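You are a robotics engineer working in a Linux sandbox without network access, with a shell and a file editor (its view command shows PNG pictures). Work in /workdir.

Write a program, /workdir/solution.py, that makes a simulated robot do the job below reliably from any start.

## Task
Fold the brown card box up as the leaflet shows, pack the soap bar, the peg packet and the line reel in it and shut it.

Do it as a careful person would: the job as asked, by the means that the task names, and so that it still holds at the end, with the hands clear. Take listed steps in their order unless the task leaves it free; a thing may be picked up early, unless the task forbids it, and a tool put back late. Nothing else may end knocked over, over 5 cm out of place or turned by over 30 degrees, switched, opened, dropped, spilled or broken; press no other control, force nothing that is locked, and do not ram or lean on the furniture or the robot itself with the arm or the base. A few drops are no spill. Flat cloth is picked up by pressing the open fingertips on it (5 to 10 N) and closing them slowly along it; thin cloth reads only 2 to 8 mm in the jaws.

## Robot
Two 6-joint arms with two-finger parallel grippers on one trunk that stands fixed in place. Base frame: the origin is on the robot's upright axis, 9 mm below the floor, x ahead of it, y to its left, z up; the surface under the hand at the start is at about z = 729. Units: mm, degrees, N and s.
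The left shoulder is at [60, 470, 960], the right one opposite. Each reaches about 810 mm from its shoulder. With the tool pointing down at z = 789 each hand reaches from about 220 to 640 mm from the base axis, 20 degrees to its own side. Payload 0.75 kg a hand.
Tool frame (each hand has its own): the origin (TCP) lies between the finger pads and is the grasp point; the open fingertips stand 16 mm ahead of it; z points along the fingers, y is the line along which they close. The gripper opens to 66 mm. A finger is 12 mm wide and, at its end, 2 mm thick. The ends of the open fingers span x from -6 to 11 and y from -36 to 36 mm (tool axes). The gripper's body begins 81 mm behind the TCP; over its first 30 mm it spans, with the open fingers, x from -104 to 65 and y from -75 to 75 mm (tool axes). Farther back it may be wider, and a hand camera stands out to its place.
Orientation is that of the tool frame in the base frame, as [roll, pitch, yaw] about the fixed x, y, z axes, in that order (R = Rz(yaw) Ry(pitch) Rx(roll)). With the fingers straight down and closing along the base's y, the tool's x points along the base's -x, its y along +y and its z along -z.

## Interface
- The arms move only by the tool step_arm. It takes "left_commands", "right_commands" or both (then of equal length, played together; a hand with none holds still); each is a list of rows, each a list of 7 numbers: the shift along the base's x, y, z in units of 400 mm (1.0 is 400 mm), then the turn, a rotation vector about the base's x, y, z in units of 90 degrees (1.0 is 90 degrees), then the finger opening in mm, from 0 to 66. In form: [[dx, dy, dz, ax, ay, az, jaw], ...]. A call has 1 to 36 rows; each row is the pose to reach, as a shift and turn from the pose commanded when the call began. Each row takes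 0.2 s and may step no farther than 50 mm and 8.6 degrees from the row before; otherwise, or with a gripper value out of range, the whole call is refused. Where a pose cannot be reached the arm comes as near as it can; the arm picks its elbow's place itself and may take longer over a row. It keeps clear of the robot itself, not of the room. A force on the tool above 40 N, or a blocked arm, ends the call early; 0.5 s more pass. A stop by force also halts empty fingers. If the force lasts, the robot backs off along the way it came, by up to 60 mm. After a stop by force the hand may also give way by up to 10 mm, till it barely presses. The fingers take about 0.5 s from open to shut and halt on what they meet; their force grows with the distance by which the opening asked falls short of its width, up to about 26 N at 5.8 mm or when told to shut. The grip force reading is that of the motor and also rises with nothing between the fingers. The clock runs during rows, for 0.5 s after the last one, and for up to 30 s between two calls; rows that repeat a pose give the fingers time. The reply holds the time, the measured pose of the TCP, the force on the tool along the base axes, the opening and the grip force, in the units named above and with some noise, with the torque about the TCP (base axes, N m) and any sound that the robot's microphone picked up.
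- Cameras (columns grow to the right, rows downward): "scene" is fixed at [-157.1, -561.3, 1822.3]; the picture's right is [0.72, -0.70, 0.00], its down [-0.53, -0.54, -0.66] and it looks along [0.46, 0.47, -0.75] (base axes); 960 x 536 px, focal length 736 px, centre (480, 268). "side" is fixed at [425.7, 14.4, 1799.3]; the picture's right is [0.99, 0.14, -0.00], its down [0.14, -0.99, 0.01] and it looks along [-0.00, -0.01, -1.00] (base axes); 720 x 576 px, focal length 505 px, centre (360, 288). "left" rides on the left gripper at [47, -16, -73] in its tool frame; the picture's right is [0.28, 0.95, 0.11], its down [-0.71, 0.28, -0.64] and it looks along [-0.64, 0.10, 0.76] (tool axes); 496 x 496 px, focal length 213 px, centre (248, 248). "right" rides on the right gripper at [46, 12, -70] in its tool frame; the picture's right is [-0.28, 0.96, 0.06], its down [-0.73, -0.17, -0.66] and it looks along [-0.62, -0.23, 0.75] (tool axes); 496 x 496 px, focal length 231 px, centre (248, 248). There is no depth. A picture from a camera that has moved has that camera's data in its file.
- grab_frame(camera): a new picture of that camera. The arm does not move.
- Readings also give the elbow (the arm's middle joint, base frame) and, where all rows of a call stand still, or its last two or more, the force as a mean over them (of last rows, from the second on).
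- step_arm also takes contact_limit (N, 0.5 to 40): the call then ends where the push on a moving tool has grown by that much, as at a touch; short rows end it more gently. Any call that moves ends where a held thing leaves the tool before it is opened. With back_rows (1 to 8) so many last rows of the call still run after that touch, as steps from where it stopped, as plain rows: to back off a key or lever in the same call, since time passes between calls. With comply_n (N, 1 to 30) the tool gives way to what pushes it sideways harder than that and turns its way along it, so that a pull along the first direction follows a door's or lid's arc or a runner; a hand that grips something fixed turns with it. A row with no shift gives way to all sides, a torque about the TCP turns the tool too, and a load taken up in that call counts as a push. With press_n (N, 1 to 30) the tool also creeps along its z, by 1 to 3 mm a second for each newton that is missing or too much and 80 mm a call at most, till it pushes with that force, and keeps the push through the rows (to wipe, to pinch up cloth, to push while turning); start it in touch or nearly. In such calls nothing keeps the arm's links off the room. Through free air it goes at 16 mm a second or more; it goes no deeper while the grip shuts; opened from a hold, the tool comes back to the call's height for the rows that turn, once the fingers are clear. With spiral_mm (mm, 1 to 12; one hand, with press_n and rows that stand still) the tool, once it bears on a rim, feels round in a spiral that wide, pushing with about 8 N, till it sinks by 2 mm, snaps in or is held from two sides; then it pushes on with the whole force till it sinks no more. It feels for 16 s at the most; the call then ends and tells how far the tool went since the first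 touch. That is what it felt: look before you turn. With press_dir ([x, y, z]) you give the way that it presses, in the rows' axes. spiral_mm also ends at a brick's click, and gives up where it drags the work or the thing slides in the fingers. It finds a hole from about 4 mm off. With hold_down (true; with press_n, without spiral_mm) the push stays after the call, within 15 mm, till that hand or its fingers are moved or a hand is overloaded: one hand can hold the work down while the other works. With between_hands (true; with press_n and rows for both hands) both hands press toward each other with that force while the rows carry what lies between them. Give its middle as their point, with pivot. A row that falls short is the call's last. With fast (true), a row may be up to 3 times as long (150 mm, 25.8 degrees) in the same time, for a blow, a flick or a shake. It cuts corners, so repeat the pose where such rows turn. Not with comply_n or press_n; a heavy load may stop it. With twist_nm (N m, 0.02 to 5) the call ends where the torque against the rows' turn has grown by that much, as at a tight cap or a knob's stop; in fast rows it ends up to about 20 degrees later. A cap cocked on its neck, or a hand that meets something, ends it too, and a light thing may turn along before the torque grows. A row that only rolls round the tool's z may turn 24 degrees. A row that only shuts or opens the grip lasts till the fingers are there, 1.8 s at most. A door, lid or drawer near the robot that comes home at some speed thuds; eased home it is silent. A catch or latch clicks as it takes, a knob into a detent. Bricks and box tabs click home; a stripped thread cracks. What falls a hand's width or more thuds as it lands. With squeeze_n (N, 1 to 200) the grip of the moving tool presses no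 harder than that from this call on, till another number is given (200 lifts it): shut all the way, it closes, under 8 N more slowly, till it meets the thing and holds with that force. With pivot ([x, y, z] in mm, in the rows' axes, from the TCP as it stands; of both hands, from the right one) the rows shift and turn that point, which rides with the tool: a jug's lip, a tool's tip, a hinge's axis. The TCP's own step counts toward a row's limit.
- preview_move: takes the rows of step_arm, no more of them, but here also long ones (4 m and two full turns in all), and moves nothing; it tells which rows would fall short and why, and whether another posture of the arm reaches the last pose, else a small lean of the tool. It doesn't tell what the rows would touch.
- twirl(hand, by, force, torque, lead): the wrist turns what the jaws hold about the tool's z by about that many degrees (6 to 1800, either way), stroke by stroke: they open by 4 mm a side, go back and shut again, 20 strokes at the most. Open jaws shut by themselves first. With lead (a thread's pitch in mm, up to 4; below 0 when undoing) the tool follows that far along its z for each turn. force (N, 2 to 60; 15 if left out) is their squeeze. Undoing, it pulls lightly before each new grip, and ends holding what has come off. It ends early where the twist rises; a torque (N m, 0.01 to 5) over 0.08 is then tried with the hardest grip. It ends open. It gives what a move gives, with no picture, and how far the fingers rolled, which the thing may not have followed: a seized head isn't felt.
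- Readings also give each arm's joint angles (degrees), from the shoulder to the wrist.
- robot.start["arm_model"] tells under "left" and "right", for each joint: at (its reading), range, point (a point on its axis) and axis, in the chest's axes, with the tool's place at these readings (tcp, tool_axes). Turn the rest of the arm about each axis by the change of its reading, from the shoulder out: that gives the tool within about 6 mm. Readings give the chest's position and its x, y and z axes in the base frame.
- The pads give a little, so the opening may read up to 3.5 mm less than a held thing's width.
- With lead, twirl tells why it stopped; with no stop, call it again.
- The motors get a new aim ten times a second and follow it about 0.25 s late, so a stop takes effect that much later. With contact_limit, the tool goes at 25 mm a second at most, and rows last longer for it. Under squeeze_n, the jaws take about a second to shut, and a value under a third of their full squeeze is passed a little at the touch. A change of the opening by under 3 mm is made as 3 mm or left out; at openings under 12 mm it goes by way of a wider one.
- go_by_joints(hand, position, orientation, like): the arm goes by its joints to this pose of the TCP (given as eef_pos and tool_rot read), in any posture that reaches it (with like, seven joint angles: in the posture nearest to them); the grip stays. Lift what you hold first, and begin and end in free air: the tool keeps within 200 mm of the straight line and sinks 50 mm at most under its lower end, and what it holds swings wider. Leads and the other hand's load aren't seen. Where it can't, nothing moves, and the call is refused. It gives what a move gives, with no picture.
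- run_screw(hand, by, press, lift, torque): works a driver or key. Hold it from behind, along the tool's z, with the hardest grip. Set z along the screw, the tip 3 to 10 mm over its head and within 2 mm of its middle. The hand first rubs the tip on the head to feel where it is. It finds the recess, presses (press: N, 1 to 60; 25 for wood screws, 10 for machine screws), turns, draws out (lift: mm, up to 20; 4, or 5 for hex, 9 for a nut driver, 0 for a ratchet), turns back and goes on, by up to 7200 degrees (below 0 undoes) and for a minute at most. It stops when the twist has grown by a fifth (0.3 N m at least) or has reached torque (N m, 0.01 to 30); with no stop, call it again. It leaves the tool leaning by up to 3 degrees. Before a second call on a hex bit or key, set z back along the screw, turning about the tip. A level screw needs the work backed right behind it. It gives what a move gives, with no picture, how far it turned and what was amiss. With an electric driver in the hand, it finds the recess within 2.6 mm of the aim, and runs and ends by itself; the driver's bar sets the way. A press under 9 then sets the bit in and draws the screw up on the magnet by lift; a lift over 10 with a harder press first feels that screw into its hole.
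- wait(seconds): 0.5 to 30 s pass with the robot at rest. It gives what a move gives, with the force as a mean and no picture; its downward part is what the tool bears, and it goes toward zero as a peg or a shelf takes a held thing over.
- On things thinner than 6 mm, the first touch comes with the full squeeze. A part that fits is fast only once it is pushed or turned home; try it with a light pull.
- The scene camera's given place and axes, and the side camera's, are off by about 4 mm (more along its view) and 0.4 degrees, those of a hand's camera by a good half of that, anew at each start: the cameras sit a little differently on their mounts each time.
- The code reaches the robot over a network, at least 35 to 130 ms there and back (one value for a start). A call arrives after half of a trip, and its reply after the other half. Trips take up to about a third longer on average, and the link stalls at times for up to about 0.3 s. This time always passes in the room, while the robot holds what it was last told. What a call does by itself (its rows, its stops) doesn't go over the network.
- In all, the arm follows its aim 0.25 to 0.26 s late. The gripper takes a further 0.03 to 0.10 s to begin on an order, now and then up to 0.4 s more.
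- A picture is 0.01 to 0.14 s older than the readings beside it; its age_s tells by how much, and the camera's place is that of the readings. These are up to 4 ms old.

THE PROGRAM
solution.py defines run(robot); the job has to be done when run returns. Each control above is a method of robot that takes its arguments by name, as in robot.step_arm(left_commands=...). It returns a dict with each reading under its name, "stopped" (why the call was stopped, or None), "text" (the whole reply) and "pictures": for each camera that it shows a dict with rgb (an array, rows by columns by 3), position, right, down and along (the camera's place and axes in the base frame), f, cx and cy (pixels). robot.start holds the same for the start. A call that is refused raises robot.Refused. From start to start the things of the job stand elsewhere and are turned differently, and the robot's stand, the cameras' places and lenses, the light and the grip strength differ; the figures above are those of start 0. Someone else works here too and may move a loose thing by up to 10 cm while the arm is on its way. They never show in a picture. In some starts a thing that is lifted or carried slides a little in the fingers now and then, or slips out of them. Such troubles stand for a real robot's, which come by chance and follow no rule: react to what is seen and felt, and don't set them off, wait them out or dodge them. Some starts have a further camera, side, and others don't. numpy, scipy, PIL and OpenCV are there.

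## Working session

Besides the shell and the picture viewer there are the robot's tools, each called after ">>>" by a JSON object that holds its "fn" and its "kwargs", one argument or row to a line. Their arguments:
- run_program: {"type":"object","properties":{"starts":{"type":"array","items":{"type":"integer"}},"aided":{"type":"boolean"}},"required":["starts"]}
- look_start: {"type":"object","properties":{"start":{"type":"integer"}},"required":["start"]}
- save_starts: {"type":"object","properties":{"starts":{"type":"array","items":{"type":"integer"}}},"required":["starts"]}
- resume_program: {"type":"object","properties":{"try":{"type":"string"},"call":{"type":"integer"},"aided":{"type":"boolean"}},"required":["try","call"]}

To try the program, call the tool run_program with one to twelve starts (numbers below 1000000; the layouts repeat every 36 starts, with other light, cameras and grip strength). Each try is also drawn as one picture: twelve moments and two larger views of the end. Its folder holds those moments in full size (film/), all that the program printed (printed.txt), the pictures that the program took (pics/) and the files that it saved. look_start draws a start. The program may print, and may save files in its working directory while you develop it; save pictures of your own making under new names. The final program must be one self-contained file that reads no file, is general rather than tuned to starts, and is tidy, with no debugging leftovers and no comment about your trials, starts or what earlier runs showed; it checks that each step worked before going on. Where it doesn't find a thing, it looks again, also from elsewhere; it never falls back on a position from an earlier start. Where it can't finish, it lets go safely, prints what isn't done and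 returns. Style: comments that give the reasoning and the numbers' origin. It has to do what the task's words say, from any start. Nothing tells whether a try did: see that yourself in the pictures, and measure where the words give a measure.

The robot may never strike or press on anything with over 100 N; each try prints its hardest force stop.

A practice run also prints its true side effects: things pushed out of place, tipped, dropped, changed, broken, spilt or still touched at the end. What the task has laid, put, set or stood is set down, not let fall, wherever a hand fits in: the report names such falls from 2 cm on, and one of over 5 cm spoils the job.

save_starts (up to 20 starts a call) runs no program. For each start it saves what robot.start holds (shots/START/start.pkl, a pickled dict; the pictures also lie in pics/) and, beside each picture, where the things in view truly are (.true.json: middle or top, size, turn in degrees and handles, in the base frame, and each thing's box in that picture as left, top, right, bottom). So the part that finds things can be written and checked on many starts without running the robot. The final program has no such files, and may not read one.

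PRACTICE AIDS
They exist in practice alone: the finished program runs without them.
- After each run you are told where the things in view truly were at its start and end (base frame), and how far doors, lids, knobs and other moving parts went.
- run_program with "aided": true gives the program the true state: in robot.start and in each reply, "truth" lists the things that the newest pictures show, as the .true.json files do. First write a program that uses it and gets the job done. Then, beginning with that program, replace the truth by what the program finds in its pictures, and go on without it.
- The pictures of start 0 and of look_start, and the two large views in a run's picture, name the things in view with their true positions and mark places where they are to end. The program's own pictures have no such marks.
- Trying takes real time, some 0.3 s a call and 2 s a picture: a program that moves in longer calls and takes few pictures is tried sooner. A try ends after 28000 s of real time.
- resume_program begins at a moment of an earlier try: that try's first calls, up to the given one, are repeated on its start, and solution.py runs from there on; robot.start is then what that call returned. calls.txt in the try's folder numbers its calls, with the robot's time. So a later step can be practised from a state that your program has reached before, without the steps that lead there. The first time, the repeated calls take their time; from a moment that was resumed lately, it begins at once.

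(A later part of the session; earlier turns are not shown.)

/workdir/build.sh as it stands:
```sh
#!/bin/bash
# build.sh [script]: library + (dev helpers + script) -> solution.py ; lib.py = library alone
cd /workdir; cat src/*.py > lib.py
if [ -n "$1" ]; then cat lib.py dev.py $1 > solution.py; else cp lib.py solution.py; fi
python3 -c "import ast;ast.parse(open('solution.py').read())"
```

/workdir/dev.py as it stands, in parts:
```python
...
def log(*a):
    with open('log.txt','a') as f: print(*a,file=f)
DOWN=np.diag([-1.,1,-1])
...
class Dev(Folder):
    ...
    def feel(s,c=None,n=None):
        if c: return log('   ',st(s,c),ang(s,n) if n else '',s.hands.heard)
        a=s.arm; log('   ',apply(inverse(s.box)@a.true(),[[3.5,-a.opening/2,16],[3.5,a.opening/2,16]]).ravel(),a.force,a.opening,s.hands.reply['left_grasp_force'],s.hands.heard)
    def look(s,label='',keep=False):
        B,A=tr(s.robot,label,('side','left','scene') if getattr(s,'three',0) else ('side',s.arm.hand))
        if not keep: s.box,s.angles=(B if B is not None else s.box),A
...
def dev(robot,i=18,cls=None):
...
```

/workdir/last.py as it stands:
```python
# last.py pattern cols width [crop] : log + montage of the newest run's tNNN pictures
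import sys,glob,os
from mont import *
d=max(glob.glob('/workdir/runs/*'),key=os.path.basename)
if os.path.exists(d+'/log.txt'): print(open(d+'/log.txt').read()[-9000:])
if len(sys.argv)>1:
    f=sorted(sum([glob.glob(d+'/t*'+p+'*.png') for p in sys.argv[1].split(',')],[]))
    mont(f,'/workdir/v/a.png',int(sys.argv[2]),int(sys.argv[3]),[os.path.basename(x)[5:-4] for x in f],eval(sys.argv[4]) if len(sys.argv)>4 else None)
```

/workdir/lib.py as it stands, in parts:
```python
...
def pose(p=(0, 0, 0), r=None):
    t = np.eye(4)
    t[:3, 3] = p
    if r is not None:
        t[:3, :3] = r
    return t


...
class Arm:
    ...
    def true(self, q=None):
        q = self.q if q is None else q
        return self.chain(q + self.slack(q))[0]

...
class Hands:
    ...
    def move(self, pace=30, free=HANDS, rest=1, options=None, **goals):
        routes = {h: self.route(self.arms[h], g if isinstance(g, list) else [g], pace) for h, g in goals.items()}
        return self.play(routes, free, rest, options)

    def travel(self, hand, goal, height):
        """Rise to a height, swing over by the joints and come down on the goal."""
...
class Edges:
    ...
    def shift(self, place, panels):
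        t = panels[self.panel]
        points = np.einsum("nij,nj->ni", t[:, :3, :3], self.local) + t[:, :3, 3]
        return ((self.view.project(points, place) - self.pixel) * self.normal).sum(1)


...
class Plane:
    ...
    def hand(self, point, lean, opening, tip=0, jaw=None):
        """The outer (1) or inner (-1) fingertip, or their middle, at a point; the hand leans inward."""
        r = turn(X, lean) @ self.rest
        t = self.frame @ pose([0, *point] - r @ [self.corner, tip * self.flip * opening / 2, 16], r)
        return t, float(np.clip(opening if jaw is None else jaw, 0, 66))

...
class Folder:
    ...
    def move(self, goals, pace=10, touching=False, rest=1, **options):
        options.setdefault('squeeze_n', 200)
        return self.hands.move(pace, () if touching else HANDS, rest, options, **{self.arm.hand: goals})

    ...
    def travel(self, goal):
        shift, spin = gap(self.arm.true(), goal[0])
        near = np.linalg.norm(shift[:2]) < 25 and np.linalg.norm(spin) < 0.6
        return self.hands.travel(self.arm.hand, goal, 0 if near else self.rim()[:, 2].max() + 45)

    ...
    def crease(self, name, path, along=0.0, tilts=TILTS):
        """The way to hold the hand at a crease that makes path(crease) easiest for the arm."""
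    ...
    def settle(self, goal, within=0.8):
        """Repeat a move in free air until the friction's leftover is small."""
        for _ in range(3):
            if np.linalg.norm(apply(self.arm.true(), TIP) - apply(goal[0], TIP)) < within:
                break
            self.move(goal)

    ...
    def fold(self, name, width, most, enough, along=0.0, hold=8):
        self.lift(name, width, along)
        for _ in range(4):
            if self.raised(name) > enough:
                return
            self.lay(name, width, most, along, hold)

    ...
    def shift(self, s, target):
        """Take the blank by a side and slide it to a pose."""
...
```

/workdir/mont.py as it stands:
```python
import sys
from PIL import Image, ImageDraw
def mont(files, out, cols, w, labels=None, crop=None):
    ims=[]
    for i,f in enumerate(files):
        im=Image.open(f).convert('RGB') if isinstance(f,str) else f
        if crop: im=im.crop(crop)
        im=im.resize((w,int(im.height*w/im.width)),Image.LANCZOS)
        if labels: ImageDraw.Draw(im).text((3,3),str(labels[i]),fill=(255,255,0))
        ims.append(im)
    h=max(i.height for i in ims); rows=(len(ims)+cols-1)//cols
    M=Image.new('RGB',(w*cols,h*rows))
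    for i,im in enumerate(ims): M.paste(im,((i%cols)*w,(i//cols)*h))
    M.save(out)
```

```bash
cd /workdir; python3 last.py side,right 4 400 | cut -c1-150; cat $(ls -d runs/* | tail -1)/printed.txt
```

```text
resumed 775_88_40_161 [774.8  88.5  39.8 160.7]
408 begin [345.4 191.  719.8] yaw 5.2 tilt 0 front=48.2 top=72.3 inner=4.9 s-=88.7 e-+=85.1 s+=91.9 e+-=88.5
  # crease s+ 0.0 (0, 1)
415 shifted [329.8  79.6 719.8] yaw -0.3 tilt 0 front=48.1 top=72.3 inner=4.9 s-=88.7 e--=85.9 e-+=85.1 s+=91.9 e+-=88.5 e++=82.7
  # crease front 5.5 (0, -1)
    in -45.2,73.7 out 6.0,32.1 (79.4) F [ -6.1 -10.9   4.2] o 66.0 g 0.1 79 72 5 88 92 89 89 
    in -39.0,58.4 out 3.6,32.2 (83.7) F [-6.9 -8.6  3.7] o 50.0 g 0.0 76 90 6 88 92 88 89 
    in -43.8,51.7 out 2.5,33.0 (85.6) F [ -6.7 -10.9   3.7] o 50.0 g 0.0 78 96 8 90 92 90 89 
    in -47.0,47.1 out 1.7,34.6 (87.1) F [ -6.6 -13.7   9.7] o 50.3 g 1.2 79 89 19 90 92 93 89 
    in -47.6,40.5 out -0.1,34.0 (90.2) F [ -7.9 -14.2  12.4] o 47.9 g 7.5 82 84 31 92 92 95 89 
    in -41.0,29.3 out -1.6,27.5 (93.4) F [-3.1 -8.3  7. ] o 39.4 g 1.3 86 79 54 92 92 90 90 
    in -33.6,17.6 out -1.3,18.4 (93.9) F [ -7.4 -11.2   4.5] o 32.3 g 1.0 89 98 51 92 92 90 90 
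    in -29.0,15.1 out -2.1,16.6 (97.2) F [ -6.6 -11.    5.1] o 26.9 g 1.6 89 98 59 92 92 90 90 
439 astride [329.3  83.7 719.8] yaw -0.2 tilt 0 front=88.8 top=98.1 inner=58.2 s-=91.5 e--=85.9? e-+=85.0 s+=91.5 e+-=89.6 e++=82.6
    in -25.8,13.6 out -1.8,15.2 (96.7) F [-4.3 -7.   4.6] o 24.1 g 7.3 89 98 61 92 92 ? 90 

    in -25.8,13.6 out -1.8,15.2 (96.7) F [ -5.8 -10.3   5.8] o 24.1 g 12.3 89 98 62 92 92 ? 90 

    in -25.5,13.6 out -2.1,15.2 (97.7) F [ -6.1 -11.6   6.4] o 23.5 g 18.6 89 97 62 92 92 ? 90 

    in -23.6,13.8 out -2.9,15.2 (100.8) F [ -5.9 -11.9   7.5] o 20.7 g 30.9 89 88 75 92 92 ? 90 

449 squeezed [329.4  84.6 719.8] yaw -0.2 tilt 0 front=88.7 top=87.3 inner=76.3 s-=91.5 e--=85.9? e-+=85.0 s+=91.5 e+-=89.6 e++=82.6
    in -21.3,13.9 out -5.0,15.1 (108.4) F [1.6 1.9 1.8] o 16.3 g 16.4 89 76 94 91 92 ? 90 
454 free [330.   86.7 719.9] yaw -0.1 tilt 0 front=88.9 top=76.2 inner=93.8 s-=91.4 e--=85.9? e-+=85.0 s+=91.5 e+-=89.6 e++=82.6
```

```bash
cd /workdir
cat > x/h2.py <<'E'
def main(robot):
    J=dev(robot); J.arm=J.hands.right; J.look('begin')
    g=lambda c,jaw,z=10: c.hand([-4,z],3,0,0,jaw)
    c=J.crease('front',lambda c:[g(c,0)])
    J.travel(g(c,40,70)); J.move([g(c,40)]); J.feel(c,'front')
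    for k in range(4):
        J.move([g(c,0)]*4,5,True); J.feel(c,'front'); log(J.hands.reply['text'][-200:] if 'lick' in J.hands.reply['text'] else '')
    J.look('squeezed',keep=True)
    J.move([g(c,16)]*4,5,True); J.feel(c,'front')
    J.move([g(c,66)]*2+[g(c,66,90)]);  J.feel(c,'front'); J.look('free')
E
./build.sh x/h2.py
```

```text
(no output)
```

>>> {"fn": "resume_program", "kwargs": {
  "try": "077_start18",
  "call": 454,
  "aided": true
}}

```text
start 18: the program ran to its end; ended at 852 s after 22 calls; force stops 0; side effects: none; picture: runs/078_start18/film.png
truly, at the start (base frame, mm): brown card box middle [392.0, 46.0, 720.0], turned -4.0 degrees; soap bar middle [319.0, -212.0, 734.0], turned 91.0 degrees; brown card box inside top [392.0, 48.0, 721.0], turned -4.0 degrees; peg packet middle [422.0, -238.0, 734.0], turned -42.0 degrees; line reel middle [489.0, -291.0, 734.0], turned 123.0 degrees; small white tray middle [406.0, -248.0, 725.0], turned -103.0 degrees; brown card box inner wall middle [381.0, -126.0, 720.0], turned to -0.0 degrees (shut 90.0, open 0.0); brown card box left side middle [270.0, 54.0, 720.0], turned to 0.0 degrees (shut 90.0, open 0.0); brown card box wall top middle [382.0, -97.0, 720.0], turned to -0.0 degrees (shut 90.0, open 0.0); brown card box back wall middle [399.0, 161.0, 720.0], turned to -0.0 degrees (shut 90.0, open 0.0); brown card box left back ear middle [278.0, 168.0, 720.0], turned to 0.0 degrees (shut 90.0, open 0.0); brown card box front wall middle [384.0, -69.0, 720.0], turned to -0.0 degrees (shut 90.0, open 0.0); brown card box left front ear middle [263.0, -61.0, 720.0], turned to -0.0 degrees (shut 90.0, open 0.0); brown card box right side middle [514.0, 38.0,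 720.0], turned to 0.0 degrees (shut 90.0, open 0.0); brown card box right front ear middle [506.0, -77.0, 720.0], turned to -0.0 degrees (shut 90.0, open 0.0); brown card box right back ear middle [521.0, 152.0, 720.0], turned to 0.0 degrees (shut 90.0, open 0.0)
truly, at the end (base frame, mm): brown card box middle [332.0, 88.0, 720.0], turned 0.0 degrees; soap bar middle [319.0, -212.0, 734.0], turned 91.0 degrees; brown card box inside top [332.0, 90.0, 721.0], turned 0.0 degrees; peg packet middle [422.0, -238.0, 734.0], turned -42.0 degrees; line reel middle [489.0, -291.0, 734.0], turned 123.0 degrees; brown card box wall top middle [332.0, 2.0, 772.0], turned to 69.9 degrees (shut 90.0, open 0.0); brown card box inner wall middle [332.0, 6.0, 748.0], turned to 108.4 degrees (shut 90.0, open 0.0); brown card box front wall middle [332.0, -1.0, 745.0], turned to 89.8 degrees (shut 90.0, open 0.0); brown card box left front ear middle [265.0, 2.0, 745.0], turned to 89.6 degrees (shut 90.0, open 0.0); brown card box right back ear middle [399.0, 178.0, 745.0], turned to 82.4 degrees (shut 90.0, open 0.0); brown card box left back ear middle [264.0, 177.0, 745.0], turned to 84.9 degrees (shut 90.0, open 0.0); brown card box back wall middle [332.0, 203.0, 720.0], turned to -0.0 degrees (shut 90.0, open 0.0); brown card box left side middle [236.0, 88.0, 745.0], turned to 91.4 degrees (shut 90.0, open 0.0); brown card box right side middle [428.0, 88.0, 745.0], turned to 91.4 degrees (shut 90.0, open 0.0); brown card box lid middle [332.0, 313.0, 720.0], turned to 0.0 degrees (shut 90.0, open 0.0); brown card box right lid wing middle [443.0, 316.0, 720.0], turned to 0.1 degrees (shut 90.0, open 0.0)
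truly, parts that move: brown card box inner wall turns from 90 (shut) to 0 (open) degrees: -0 at the start, -0 to 110 on the way, 108.4 at the end; brown card box left side turns from 90 (shut) to 0 (open) degrees: 0 at the start, 0 to 91.7 on the way, 91.4 at the end; brown card box wall top turns from 90 (shut) to 0 (open) degrees: -0 at the start, -0 to 98.3 on the way, 69.9 at the end; brown card box back wall turns from 90 (shut) to 0 (open) degrees: -0 at the start, -0 to 0.8 on the way, -0 at the end; brown card box left back ear turns from 90 (shut) to 0 (open) degrees: 0 at the start, 0 to 85.1 on the way, 84.9 at the end; brown card box front wall turns from 90 (shut) to 0 (open) degrees: -0 at the start, -0 to 90.2 on the way, 89.8 at the end; brown card box left front ear turns from 90 (shut) to 0 (open) degrees: -0 at the start, -0 to 95.4 on the way, 89.6 at the end; brown card box right side turns from 90 (shut) to 0 (open) degrees: 0 at the start, 0 to 92 on the way, 91.4 at the end
```

```bash
cd /workdir; python3 last.py side,right 4 400 | cut -c1-200; cat $(ls -d runs/* | tail -1)/printed.txt
```

```text
resumed 829_67_38_168 [828.6  66.5  37.9 167.7]
454 begin [330.   86.7 719.9] yaw -0.1 tilt 0 front=88.9 top=76.2 inner=93.8 s-=91.4 e--=89.6 e-+=85.0 s+=91.5 e++=82.6
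  # crease front 1.8 (0, 1)
    in -20.6,4.4 out 19.4,6.6 (18.9) F [ -6.3 -11.9   4.5] o 40.1 g 0.0 89 76 94 91 92 90 ? 
    in -9.3,9.0 out -1.1,9.4 (96.6) F [ -7.5 -14.4   2.9] o 8.2 g 33.2 90 70 110 91 91 90 ? 

    in -9.3,9.1 out -1.1,9.5 (96.5) F [ -7.4 -14.1   2.6] o 8.2 g 33.0 90 70 110 91 91 90 ? 

    in -9.3,9.1 out -1.1,9.5 (96.5) F [ -7.5 -14.    2.8] o 8.2 g 33.1 90 70 110 91 91 90 ? 

    in -9.3,9.1 out -1.1,9.5 (96.5) F [ -7.1 -14.1   2.8] o 8.2 g 33.5 90 70 110 91 91 90 ? 

468 squeezed [331.9  88.8 721.5] yaw 0.0 tilt 1 front=90.2 top=70.2 inner=110.0 back=0.8 s-=91.4 e--=89.7 e-+=84.9 s+=91.4 e++=82.4
    in -13.3,8.9 out 3.0,9.7 (73.0) F [2.4 4.1 0.2] o 16.3 g 0.0 90 70 108 91 91 90 ? 
    in -40.6,89.5 out 25.4,92.4 (74.6) F [-1.  -2.  -6.2] o 66.0 g 0.0 90 70 108 91 91 90 ? 
474 free [331.9  88.2 719.8] yaw 0.0 tilt 0 front=89.8 top=69.9 inner=108.4 s-=91.4 e--=89.6 e-+=84.9 s+=91.4 e++=82.4
```

```bash
cd /workdir
cat > x/h3.py <<'E'
def main(robot):
    J=dev(robot); J.arm=J.hands.right; J.look('begin')
    g=lambda c,z: c.hand([-3.5,z],0,0,0,0)
    c=J.crease('front',lambda c:[g(c,54)])
    J.travel(g(c,62)); J.settle(g(c,60)); J.move([g(c,54)],3,True); J.feel(c,'front')
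    for f in (4,8,12,16,20):
        J.arm.push=-f*Z
        J.move([g(c,53)]*4,5,True); J.feel(c,'front'); log(J.hands.reply['text'][-200:] if 'lick' in J.hands.reply['text'] else '')
    J.look('pressed',keep=True)
    J.arm.push=0*Z
    J.move([g(c,90)]);  J.feel(c,'front'); J.look('free')
E
./build.sh x/h3.py
```

```text
(no output)
```

>>> {"fn": "resume_program", "kwargs": {
  "try": "078_start18",
  "call": 474,
  "aided": true
}}

```text
start 18: the program ran to its end; ended at 870 s after 24 calls; force stops 0; side effects: none; picture: runs/079_start18/film.png
truly, at the start (base frame, mm): brown card box middle [392.0, 46.0, 720.0], turned -4.0 degrees; soap bar middle [319.0, -212.0, 734.0], turned 91.0 degrees; brown card box inside top [392.0, 48.0, 721.0], turned -4.0 degrees; peg packet middle [422.0, -238.0, 734.0], turned -42.0 degrees; line reel middle [489.0, -291.0, 734.0], turned 123.0 degrees; small white tray middle [406.0, -248.0, 725.0], turned -103.0 degrees; brown card box inner wall middle [381.0, -126.0, 720.0], turned to -0.0 degrees (shut 90.0, open 0.0); brown card box left side middle [270.0, 54.0, 720.0], turned to 0.0 degrees (shut 90.0, open 0.0); brown card box wall top middle [382.0, -97.0, 720.0], turned to -0.0 degrees (shut 90.0, open 0.0); brown card box back wall middle [399.0, 161.0, 720.0], turned to -0.0 degrees (shut 90.0, open 0.0); brown card box left back ear middle [278.0, 168.0, 720.0], turned to 0.0 degrees (shut 90.0, open 0.0); brown card box front wall middle [384.0, -69.0, 720.0], turned to -0.0 degrees (shut 90.0, open 0.0); brown card box left front ear middle [263.0, -61.0, 720.0], turned to -0.0 degrees (shut 90.0, open 0.0); brown card box right side middle [514.0, 38.0, 720.0], turned to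 0.0 degrees (shut 90.0, open 0.0); brown card box right front ear middle [506.0, -77.0, 720.0], turned to -0.0 degrees (shut 90.0, open 0.0); brown card box right back ear middle [521.0, 152.0, 720.0], turned to 0.0 degrees (shut 90.0, open 0.0)
truly, at the end (base frame, mm): brown card box middle [332.0, 88.0, 720.0], turned 0.0 degrees; soap bar middle [319.0, -212.0, 734.0], turned 91.0 degrees; brown card box inside top [332.0, 90.0, 721.0], turned 0.0 degrees; peg packet middle [422.0, -238.0, 734.0], turned -42.0 degrees; line reel middle [489.0, -291.0, 734.0], turned 123.0 degrees; brown card box wall top middle [332.0, 2.0, 772.0], turned to 70.2 degrees (shut 90.0, open 0.0); brown card box inner wall middle [332.0, 7.0, 748.0], turned to 107.6 degrees (shut 90.0, open 0.0); brown card box front wall middle [332.0, -1.0, 745.0], turned to 89.7 degrees (shut 90.0, open 0.0); brown card box right back ear middle [399.0, 178.0, 745.0], turned to 82.4 degrees (shut 90.0, open 0.0); brown card box left back ear middle [264.0, 177.0, 745.0], turned to 84.9 degrees (shut 90.0, open 0.0); brown card box back wall middle [332.0, 203.0, 720.0], turned to -0.0 degrees (shut 90.0, open 0.0); brown card box left side middle [236.0, 88.0, 745.0], turned to 91.4 degrees (shut 90.0, open 0.0); brown card box right side middle [428.0, 89.0, 745.0], turned to 91.4 degrees (shut 90.0, open 0.0); brown card box lid middle [332.0, 313.0, 720.0], turned to 0.0 degrees (shut 90.0, open 0.0); brown card box right lid wing middle [443.0, 316.0, 720.0], turned to 0.1 degrees (shut 90.0, open 0.0); brown card box left lid wing middle [220.0, 316.0, 720.0], turned to 0.0 degrees (shut 90.0, open 0.0)
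truly, parts that move: brown card box inner wall turns from 90 (shut) to 0 (open) degrees: -0 at the start, -0 to 110 on the way, 107.6 at the end; brown card box left side turns from 90 (shut) to 0 (open) degrees: 0 at the start, 0 to 91.4 on the way, 91.4 at the end; brown card box wall top turns from 90 (shut) to 0 (open) degrees: -0 at the start, -0 to 76.2 on the way, 70.2 at the end; brown card box back wall turns from 90 (shut) to 0 (open) degrees: -0 at the start, -0 to 0.8 on the way, -0 at the end; brown card box left back ear turns from 90 (shut) to 0 (open) degrees: 0 at the start, 0 to 85 on the way, 84.9 at the end; brown card box front wall turns from 90 (shut) to 0 (open) degrees: -0 at the start, -0 to 90.2 on the way, 89.7 at the end; brown card box left front ear turns from 90 (shut) to 0 (open) degrees: -0 at the start, -0 to -0 on the way, -0 at the end; brown card box right side turns from 90 (shut) to 0 (open) degrees: 0 at the start, 0 to 91.5 on the way, 91.4 at the end
```

```bash
cd /workdir; python3 last.py side,right 4 400 | cut -c1-200; cat $(ls -d runs/* | tail -1)/printed.txt
```

```text
resumed 851_66_38_168 [851.5  66.5  37.9 167.7]
473 begin [331.9  88.3 719.8] yaw 0.0 tilt 0 front=89.8 top=69.9 inner=108.4 s-=91.4 e-+=84.9 s+=91.4 e++=82.4
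  # crease front 0.0 (0, 1)
    in -4.3,54.8 out -4.3,54.8 (94.5) F [-0.1 -0.5  5.6] o 0.0 g 25.6 90 70 108 91 91 ? ? 
    in -4.5,54.6 out -4.5,54.6 (94.7) F [ 1.4  2.2 12.6] o 0.0 g 26.2 90 70 108 91 91 ? ? 

    in -4.5,54.5 out -4.5,54.5 (94.7) F [-3.  -5.6 13.8] o 0.0 g 25.5 90 70 108 91 91 ? ? 

    in -4.5,54.4 out -4.5,54.4 (94.8) F [ 1.4  1.9 20.8] o 0.0 g 25.9 90 70 108 91 91 ? ? 

    in -4.5,54.4 out -4.5,54.4 (94.7) F [ 2.9  4.  24.3] o 0.0 g 25.6 90 70 108 91 91 ? ? 

    in -4.5,54.4 out -4.5,54.4 (94.8) F [-0.7 -1.9 26.9] o 0.0 g 25.5 90 70 108 91 91 ? ? 

491 pressed [331.9  88.5 719.8] yaw 0.1 tilt 0 front=89.7 top=70.4 inner=107.5 s-=91.4 e-+=84.9 s+=91.4 e++=82.4
    in -2.5,87.9 out -2.5,87.9 (91.7) F [-0.9 -2.1 -5. ] o 0.0 g 25.8 90 70 108 91 91 ? ? 
495 free [331.9  88.4 719.8] yaw 0.1 tilt 0 front=89.7 top=70.2 inner=107.6 s-=91.4 e-+=84.9 s+=91.4 e++=82.4
```

```bash
cd /workdir
cat > x/h4.py <<'E'
def main(robot):
    J=dev(robot); J.arm=J.hands.right; J.look('begin')
    g=lambda c,jaw,z=12: c.hand([-4,z],2,0,0,jaw)
    c=J.crease('front',lambda c:[g(c,0)])
    J.travel(g(c,40,70)); J.move([g(c,40)]); J.feel(c,'front')
    for sq in (200,10,6,6,3,3):
        J.move([g(c,0)]*8,5,True,squeeze_n=sq); J.feel(c,'front'); log(sq,J.hands.reply['text'][-200:] if 'lick' in J.hands.reply['text'] else '')
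    J.look('squeezed',keep=True)
    J.move([g(c,66)]*3+[g(c,66,90)]);  J.feel(c,'front'); J.look('free')
E
./build.sh x/h4.py
```

```text
(no output)
```

>>> {"fn": "resume_program", "kwargs": {
  "try": "078_start18",
  "call": 474,
  "aided": true
}}

```text
start 18: the program ran to its end; ended at 875 s after 23 calls; force stops 0; side effects: none; picture: runs/080_start18/film.png
truly, at the start (base frame, mm): brown card box middle [392.0, 46.0, 720.0], turned -4.0 degrees; soap bar middle [319.0, -212.0, 734.0], turned 91.0 degrees; brown card box inside top [392.0, 48.0, 721.0], turned -4.0 degrees; peg packet middle [422.0, -238.0, 734.0], turned -42.0 degrees; line reel middle [489.0, -291.0, 734.0], turned 123.0 degrees; small white tray middle [406.0, -248.0, 725.0], turned -103.0 degrees; brown card box inner wall middle [381.0, -126.0, 720.0], turned to -0.0 degrees (shut 90.0, open 0.0); brown card box left side middle [270.0, 54.0, 720.0], turned to 0.0 degrees (shut 90.0, open 0.0); brown card box wall top middle [382.0, -97.0, 720.0], turned to -0.0 degrees (shut 90.0, open 0.0); brown card box back wall middle [399.0, 161.0, 720.0], turned to -0.0 degrees (shut 90.0, open 0.0); brown card box left back ear middle [278.0, 168.0, 720.0], turned to 0.0 degrees (shut 90.0, open 0.0); brown card box front wall middle [384.0, -69.0, 720.0], turned to -0.0 degrees (shut 90.0, open 0.0); brown card box left front ear middle [263.0, -61.0, 720.0], turned to -0.0 degrees (shut 90.0, open 0.0); brown card box right side middle [514.0, 38.0, 720.0], turned to 0.0 degrees (shut 90.0, open 0.0); brown card box right front ear middle [506.0, -77.0, 720.0], turned to -0.0 degrees (shut 90.0, open 0.0); brown card box right back ear middle [521.0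, 152.0, 720.0], turned to 0.0 degrees (shut 90.0, open 0.0)
truly, at the end (base frame, mm): brown card box middle [332.0, 90.0, 720.0], turned 0.0 degrees; soap bar middle [319.0, -212.0, 734.0], turned 91.0 degrees; brown card box inside top [332.0, 92.0, 721.0], turned 0.0 degrees; peg packet middle [422.0, -238.0, 734.0], turned -42.0 degrees; line reel middle [489.0, -291.0, 734.0], turned 123.0 degrees; brown card box wall top middle [332.0, 4.0, 771.0], turned to 81.5 degrees (shut 90.0, open 0.0); brown card box inner wall middle [332.0, 8.0, 747.0], turned to 97.6 degrees (shut 90.0, open 0.0); brown card box front wall middle [332.0, 1.0, 745.0], turned to 89.5 degrees (shut 90.0, open 0.0); brown card box right back ear middle [400.0, 179.0, 745.0], turned to 82.4 degrees (shut 90.0, open 0.0); brown card box left back ear middle [265.0, 178.0, 745.0], turned to 84.8 degrees (shut 90.0, open 0.0); brown card box back wall middle [332.0, 205.0, 720.0], turned to -0.0 degrees (shut 90.0, open 0.0); brown card box left side middle [236.0, 90.0, 745.0], turned to 91.4 degrees (shut 90.0, open 0.0); brown card box right side middle [428.0, 90.0, 745.0], turned to 91.4 degrees (shut 90.0, open 0.0); brown card box lid middle [332.0, 314.0, 720.0], turned to 0.0 degrees (shut 90.0, open 0.0); brown card box right lid wing middle [444.0, 318.0, 720.0], turned to 0.1 degrees (shut 90.0, open 0.0); brown card box left lid wing middle [220.0, 317.0, 720.0], turned to 0.0 degrees (shut 90.0, open 0.0)
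truly, parts that move: brown card box inner wall turns from 90 (shut) to 0 (open) degrees: -0 at the start, -0 to 109.8 on the way, 97.6 at the end; brown card box left side turns from 90 (shut) to 0 (open) degrees: 0 at the start, 0 to 91.4 on the way, 91.4 at the end; brown card box wall top turns from 90 (shut) to 0 (open) degrees: -0 at the start, -0 to 81.5 on the way, 81.5 at the end; brown card box back wall turns from 90 (shut) to 0 (open) degrees: -0 at the start, -0 to 0.3 on the way, -0 at the end; brown card box left back ear turns from 90 (shut) to 0 (open) degrees: 0 at the start, 0 to 84.9 on the way, 84.8 at the end; brown card box front wall turns from 90 (shut) to 0 (open) degrees: -0 at the start, -0 to 90.2 on the way, 89.5 at the end; brown card box left front ear turns from 90 (shut) to 0 (open) degrees: -0 at the start, -0 to -0 on the way, -0 at the end; brown card box right side turns from 90 (shut) to 0 (open) degrees: 0 at the start, 0 to 91.4 on the way, 91.4 at the end
```

```bash
cd /workdir; python3 last.py side,right 4 400 | cut -c1-250; cat $(ls -d runs/* | tail -1)/printed.txt
```

```text
resumed 851_66_38_168 [851.5  66.5  37.9 167.7]
473 begin [331.9  88.3 719.8] yaw 0.0 tilt 0 front=89.8 top=69.9 inner=108.4 s-=91.4 e-+=84.9 s+=91.4 e++=82.4
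  # crease front 0.5 (0, 1)
    in -23.3,10.2 out 16.7,11.5 (34.6) F [-2.3 -4.7  4.3] o 40.1 g 0.0 90 70 108 91 91 ? ? 
    in -8.2,10.5 out -0.0,10.7 (90.1) F [ -7.  -13.6   2.5] o 8.2 g 32.4 90 70 110 91 91 ? ? 
200 
    in -9.1,10.6 out -0.3,10.9 (91.7) F [ -7.6 -14.1   2.6] o 8.8 g 11.9 90 73 108 91 91 ? ? 
10 
    in -9.3,10.6 out -0.5,10.9 (92.8) F [-4.1 -7.2  2. ] o 8.8 g 7.4 90 78 102 91 91 ? ? 
6 
    in -9.3,10.6 out -0.5,10.9 (92.8) F [-3.8 -6.2  2.1] o 8.8 g 7.5 90 79 101 91 91 ? ? 
6 
    in -9.3,10.6 out -0.1,10.9 (90.6) F [ -6.  -11.    2.2] o 9.2 g 3.8 90 81 99 91 91 ? ? heard: click, click
3 a turn about the tool's z of: [290.0, -50.0]
chest position: [0.1, -0.0, 960.0]
chest axes: [[1.0, 0.0, 0.0], [0.0, 1.0, 0.0], [0.0, 0.0, 1.0]]
heard: click, click
stops so far: 2, the hardest at 49 N
    in -9.3,10.6 out -0.1,10.9 (90.6) F [ -6.2 -11.8   2.2] o 9.2 g 3.4 90 81 99 91 91 ? ? 
3 
490 squeezed [332.1  90.  720.2] yaw -0.0 tilt 0 front=89.6 top=81.2 inner=99.2 s-=91.4 e-+=84.8 s+=91.4 e++=82.4
    in -38.5,88.0 out 27.5,89.8 (73.0) F [ 0.  -1.2 -5.7] o 66.0 g 0.0 90 82 98 91 91 ? ? 
494 free [332.1  90.  719.8] yaw -0.0 tilt 0 front=89.5 top=81.5 inner=97.6 s-=91.4 e-+=84.8 s+=91.4 e++=82.4
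```

```bash
cd /workdir
cat > x/h5.py <<'E'
def main(robot):
    J=dev(robot); J.arm=J.hands.right; J.look('begin')
    g=lambda c,z: c.hand([-5,z],0,0,0,0)
    c=J.crease('front',lambda c:[g(c,54)])
    J.travel(g(c,62)); J.settle(g(c,60)); J.move([g(c,53)],3,True); J.feel(c,'front')
    for f in (6,14):
        J.arm.push=-f*Z
        J.move([g(c,52)]*4,5,True); J.feel(c,'front')
    J.arm.push=0*Z
    J.move([g(c,90)]);  J.feel(c,'front')
    J.travel((pose([300,-250,900],DOWN),66))
    J.arm=J.hands.left
    J.shift(1,pose([400,195,J.box[2,3]]))
    J.fold(('wing',-1),42.9,150,70,15)
    J.fold(('wing',1),42.9,150,70,15)
    J.fold('flap',42.4,160,70,0)
E
./build.sh x/h5.py
```

```text
(no output)
```

>>> {"fn": "resume_program", "kwargs": {
  "try": "080_start18",
  "call": 494,
  "aided": true
}}

```text
start 18: the program ran to its end; ended at 1214 s after 184 calls; force stops 0; side effects: none; picture: runs/081_start18/film.png
truly, at the start (base frame, mm): brown card box middle [392.0, 46.0, 720.0], turned -4.0 degrees; soap bar middle [319.0, -212.0, 734.0], turned 91.0 degrees; brown card box inside top [392.0, 48.0, 721.0], turned -4.0 degrees; peg packet middle [422.0, -238.0, 734.0], turned -42.0 degrees; line reel middle [489.0, -291.0, 734.0], turned 123.0 degrees; small white tray middle [406.0, -248.0, 725.0], turned -103.0 degrees; brown card box inner wall middle [381.0, -126.0, 720.0], turned to -0.0 degrees (shut 90.0, open 0.0); brown card box left side middle [270.0, 54.0, 720.0], turned to 0.0 degrees (shut 90.0, open 0.0); brown card box wall top middle [382.0, -97.0, 720.0], turned to -0.0 degrees (shut 90.0, open 0.0); brown card box back wall middle [399.0, 161.0, 720.0], turned to -0.0 degrees (shut 90.0, open 0.0);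 brown card box left back ear middle [278.0, 168.0, 720.0], turned to 0.0 degrees (shut 90.0, open 0.0); brown card box front wall middle [384.0, -69.0, 720.0], turned to -0.0 degrees (shut 90.0, open 0.0); brown card box left front ear middle [263.0, -61.0, 720.0], turned to -0.0 degrees (shut 90.0, open 0.0); brown card box right side middle [514.0, 38.0, 720.0], turned to 0.0 degrees (shut 90.0, open 0.0); brown card box right front ear middle [506.0, -77.0, 720.0], turned to -0.0 degrees (shut 90.0, open 0.0); brown card box right back ear middle [521.0, 152.0, 720.0], turned to 0.0 degrees (shut 90.0, open 0.0)
truly, at the end (base frame, mm): brown card box middle [383.0, 181.0, 720.0], turned 4.0 degrees; soap bar middle [319.0, -212.0, 734.0], turned 91.0 degrees; brown card box inside top [383.0, 182.0, 721.0], turned 4.0 degrees; peg packet middle [422.0, -238.0, 734.0], turned -42.0 degrees; line reel middle [489.0, -291.0, 734.0], turned 123.0 degrees; brown card box lid flap middle [361.0, 486.0, 741.0], turned to 94.5 degrees (shut 90.0, open 0.0); brown card box lid middle [367.0, 404.0, 720.0], turned to -0.0 degrees (shut 90.0, open 0.0); brown card box right lid wing middle [460.0, 414.0, 740.0], turned to 86.5 degrees (shut 90.0, open 0.0); brown card box left lid wing middle [274.0, 401.0, 740.0], turned to 86.2 degrees (shut 90.0, open 0.0); brown card box back wall middle [375.0, 295.0, 720.0], turned to 0.0 degrees (shut 90.0, open 0.0); small white tray middle [406.0, -248.0, 725.0], turned -103.0 degrees; brown card box right back ear middle [444.0, 275.0, 745.0], turned to 82.3 degrees (shut 90.0, open 0.0); brown card box left back ear middle [310.0, 264.0, 745.0], turned to 84.7 degrees (shut 90.0, open 0.0); brown card box right side middle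 [479.0, 188.0, 745.0], turned to 91.5 degrees (shut 90.0, open 0.0); brown card box left side middle [288.0, 174.0, 745.0], turned to 91.4 degrees (shut 90.0, open 0.0); blue t-shirt middle [696.0, 627.0, 751.0], its own corners (two of the hem, then the upper outer ends) [[690.0, 548.0, 720.0], [692.0, 621.0, 720.0], [801.0, 662.0, 719.0], [612.0, 583.0, 719.0]], the middle of its top edge [730.0, 707.0, 723.0], 20% lying open
truly, parts that move: brown card box inner wall turns from 90 (shut) to 0 (open) degrees: -0 at the start, -0 to 109.8 on the way, 84.3 at the end; brown card box left side turns from 90 (shut) to 0 (open) degrees: 0 at the start, 0 to 91.4 on the way, 91.4 at the end; brown card box wall top turns from 90 (shut) to 0 (open) degrees: -0 at the start, -0 to 94.9 on the way, 94.9 at the end; brown card box back wall turns from 90 (shut) to 0 (open) degrees: -0 at the start, -0.3 to 0.4 on the way, 0 at the end; brown card box left back ear turns from 90 (shut) to 0 (open) degrees: 0 at the start, 0 to 84.9 on the way, 84.7 at the end; brown card box front wall turns from 90 (shut) to 0 (open) degrees: -0 at the start, -0 to 90.2 on the way, 89.5 at the end; brown card box left front ear turns from 90 (shut) to 0 (open) degrees: -0 at the start, -0 to 89.6 on the way, 89.6 at the end; brown card box right side turns from 90 (shut) to 0 (open) degrees: 0 at the start, 0 to 91.5 on the way, 91.5 at the end
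```

```bash
cd /workdir; python3 last.py side 5 320 | cut -c1-250 | sed -e 's/front=.*e++=8...//'; cat $(ls -d runs/* | tail -1)/printed.txt
```

```text
resumed 875_67_38_168 [875.   66.5  37.9 167.7]
493 begin [332.1  90.  719.8] yaw -0.0 tilt 0 
  # crease front 0.0 (0, 1)
    in -6.4,54.3 out -6.4,54.3 (96.7) F [2.1 3.2 3.4] o 0.0 g 25.6 90 82 98 91 91 ? ? 
    in -6.1,53.1 out -6.1,53.1 (96.5) F [-1.3 -4.   8.8] o 0.0 g 25.2 89 87 92 91 91 ? ? 
    in -6.2,52.3 out -6.2,52.3 (96.8) F [ 3.8  4.7 15.2] o 0.0 g 26.5 90 94 85 91 91 ? ? 
    in -5.5,89.8 out -5.5,89.8 (93.5) F [-1.8 -2.7 -4.8] o 0.0 g 25.3 90 95 84 91 91 ? ? 
  # crease s+ 0.2 (0, 1)
514 shifted [401.8 192.8 719.9] yaw 0.3 tilt 0 
  # -4.6
    in -13.9,1.7 out 43.7,-2.9 (-3.8) F [ 0.9 -2.7 16.8] o 57.8 g 8.2  
    in -12.4,2.4 out 33.3,18.0 (28.4) F [ 1.  -1.3 12.7] o 48.3 g 0.0 7.6 
527 free [401.  193.1 720. ] yaw 0.4 tilt 0 
  # crease w- 4.8 (-18, -1)
    in -14.0,2.0 out 43.4,-0.4 (-0.5) F [-5.3  1.7 19.7] o 57.5 g 9.1  
    in -15.0,2.5 out 16.3,37.4 (66.5) F [-10.3   1.8  26.4] o 46.9 g 6.4 74.0 
540 free [397.4 192.4 720. ] yaw -0.4 tilt 0 
  # crease w- 7.3 (-18, 1)
  # [ 27. 150.  45.  14.]
    in -22.4,2.5 out -13.6,11.5 (139.7) F [-16.4   0.3  25.3] o 12.6 g 0.0 147.5 
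554 laid [401.  192.3 719.9] yaw -0.3 tilt 0 
  # -2.7
    in -12.4,1.8 out 42.9,-0.4 (-0.6) F [ 9.3  0.  15.1] o 55.4 g 7.3  
    in -12.5,1.9 out 30.0,16.4 (28.7) F [ 5.7 -0.4 15. ] o 44.9 g 0.0 0.0 
568 free [398.8 190.7 719.9] yaw 0.7 tilt 0 
  # -3.3
    in -8.5,1.9 out 42.7,-0.4 (-0.5) F [11.4 -0.6 13.7] o 51.3 g 8.7  
    in -11.5,2.0 out 30.0,16.1 (28.2) F [ 6.9  0.5 11.2] o 43.9 g 0.0 4.2 
582 free [395.  189.1 719.9] yaw 2.1 tilt 0 
  # crease w+ 6.8 (18, 1)
    in -14.6,1.7 out 44.2,-0.7 (-0.9) F [ 5.2 -1.  15.8] o 58.8 g 5.4  
    in -14.2,2.7 out 13.0,32.7 (68.3) F [ 2.9 -1.2 19.7] o 40.5 g 0.1 5.9 
596 free [395.1 193.1 719.9] yaw 1.8 tilt 0 
  # crease w+ 6.7 (18, 1)
    in -14.9,1.6 out 43.2,-0.5 (-0.7) F [ 9.1 -2.  17. ] o 58.1 g 9.0  
    in -13.1,3.9 out 16.7,37.8 (66.1) F [ 9.6  1.1 17.3] o 45.2 g 4.0 55.9 
610 free [386.6 188.3 719.9] yaw 3.9 tilt 0 
  # crease w+ 6.0 (18, 1)
    in -13.3,1.5 out 36.2,-0.4 (-0.7) F [ 1.8  0.1 18.7] o 49.6 g 5.2  
    in -13.2,3.3 out 4.1,20.0 (78.3) F [ 3.1  0.6 20.8] o 24.1 g 0.2 110.8 
624 free [385.4 190.2 719.9] yaw 3.7 tilt 0 
  # crease w+ 6.4 (18, 1)
  # [ 39. 150.  41.  21.]
    in -36.8,3.1 out -21.5,16.1 (143.2) F [ 5.9  2.3 20.9] o 20.1 g 0.1 147.4 
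637 laid [381.7 190.6 719.9] yaw 4.0 tilt 0 
  # crease flap 5.4 (0, 1)
  # -2.9
    in -8.7,1.6 out 41.9,-0.9 (-1.3) F [-2.4  6.5 31.1] o 50.7 g 8.5  
    in -8.6,3.2 out 20.9,36.6 (60.3) F [-6.9 11.1 28. ] o 44.5 g 7.9 60.6 
649 free [384.7 178.9 719.9] yaw 4.2 tilt 0 
  # crease flap 2.2 (10, 1)
    in -13.6,1.3 out 28.9,-0.4 (-0.9) F [ 1.2 -1.1 31.1] o 42.5 g 5.1  
    in -11.7,2.6 out 4.9,20.0 (76.1) F [-6.1  0.3 25.1] o 24.1 g 0.1 113.8 
662 free [383.  182.8 719.9] yaw 4.1 tilt 0 
  # crease flap 2.2 (10, 1)
  # [ 39. 160.  41.  16.]
    in -36.4,2.7 out -26.2,11.4 (156.6) F [-8.   5.8 25.4] o 13.3 g 0.0 159.8 
675 laid [383.4 180.8 719.9] yaw 4.2 tilt 0 
```

```bash
cd /workdir
cat > an9.py <<'E'
import json,glob,numpy as np
for i in range(36):
    T={}
    for f in glob.glob(f'shots/{i}/pics/*.true.json'):
        for t in json.load(open(f))['things']: T[t['name']]=t
    tr=T['small white tray']; a=np.radians(tr['yaw']); R=np.array([[np.cos(a),-np.sin(a)],[np.sin(a),np.cos(a)]])
    C=np.array([[sx*tr['size'][0]/2,sy*tr['size'][1]/2] for sx in (-1,1) for sy in (-1,1)])@R.T+tr['centre'][:2]
    k=C[:,1].argsort()[::-1]
    s=f"{i:2d} tray {tr['centre'][0]:.0f},{tr['centre'][1]:.0f} y{(tr['yaw']+180)%180-90:.0f} top {C[k[0]].round()} {C[k[1]].round()} |"
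    for n in ('soap bar','peg packet','line reel'):
        p=np.array(T[n]['centre'][:2]); s+=f" {p[0]:.0f},{p[1]:.0f} L{np.linalg.norm(p-[60,470]):.0f} R{np.linalg.norm(p-[60,-470]):.0f} |"
    print(s)
E
python3 an9.py; cat an8.py | head -20
```

```text
 0 tray 526,-216 y12 top [ 659. -117.] [ 364. -180.] | 622,-166 L849 R639 | 516,-214 L822 R523 | 418,-233 L789 R429 |
 1 tray 430,-88 y-68 top [444.  70.] [310.  16.] | 397,-5 L582 R574 | 440,-62 L654 R558 | 451,-174 L753 R490 |
 2 tray 393,-239 y84 top [342. -90.] [ 474. -104.] | 384,-318 L852 R358 | 389,-229 L773 R408 | 419,-133 L702 R492 |
exec(open('lib.py').read()); exec(open('dev.py').read())
import util,sys
from mont import *
ims=[]
for i in range(36):
    s=util.start(i); T=util.truth(i); c,R=util.boxframe(T); v=View(s['pictures']['side'])
    k=4.;x,y=np.meshgrid(np.arange(850,50,-k),np.arange(750,-550,-k),indexing='ij')
    im=sample(v.rgb,v.project(np.stack([x,y,0*x+c[2]],-1))).copy()
    im=np.clip(im*(170/np.percentile(im,90)),0,255).astype(np.uint8)
    px=lambda p:np.int32(np.c_[(750-p[:,1])/k,(850-p[:,0])/k])
    B=pose([370,60,0],turn(Z,0))
    for n in PANELS: cv2.polylines(im,[px(apply(B,np.c_[CUT[n][3],np.zeros(len(CUT[n][3]))]))],True,(0,255,255),1)
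    ims.append(Image.fromarray(im))
mont(ims,'v/a.png',6,325,[str(i) for i in range(36)])Traceback (most recent call last):
  File "/workdir/an9.py", line 6, in <module>
    tr=T['small white tray']; a=np.radians(tr['yaw']); R=np.array([[np.cos(a),-np.sin(a)],[np.sin(a),np.cos(a)]])
       ~^^^^^^^^^^^^^^^^^^^^
KeyError: 'small white tray'
```

```bash
cd /workdir; sed -i "s/tr=T\['small white tray'\]/tr=[T[k] for k in T if 'tray' in k][0]/" an9.py; sed -i 's/    print(s)/    print(s,[k for k in T if "box" not in k and k not in ("soap bar","peg packet","line reel","small white tray")])/' an9.py; python3 an9.py; python3 an8.py
```

```text
 0 tray 526,-216 y12 top [ 659. -117.] [ 364. -180.] | 622,-166 L849 R639 | 516,-214 L822 R523 | 418,-233 L789 R429 | []
 1 tray 430,-88 y-68 top [444.  70.] [310.  16.] | 397,-5 L582 R574 | 440,-62 L654 R558 | 451,-174 L753 R490 | []
 2 tray 393,-239 y84 top [342. -90.] [ 474. -104.] | 384,-318 L852 R358 | 389,-229 L773 R408 | 419,-133 L702 R492 | []Traceback (most recent call last):
  File "/workdir/an9.py", line 6, in <module>
    tr=[T[k] for k in T if 'tray' in k][0]; a=np.radians(tr['yaw']); R=np.array([[np.cos(a),-np.sin(a)],[np.sin(a),np.cos(a)]])
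       ~~~~~~~~~~~~~~~~~~~~~~~~~~~~~~~~^^^
IndexError: list index out of range
```

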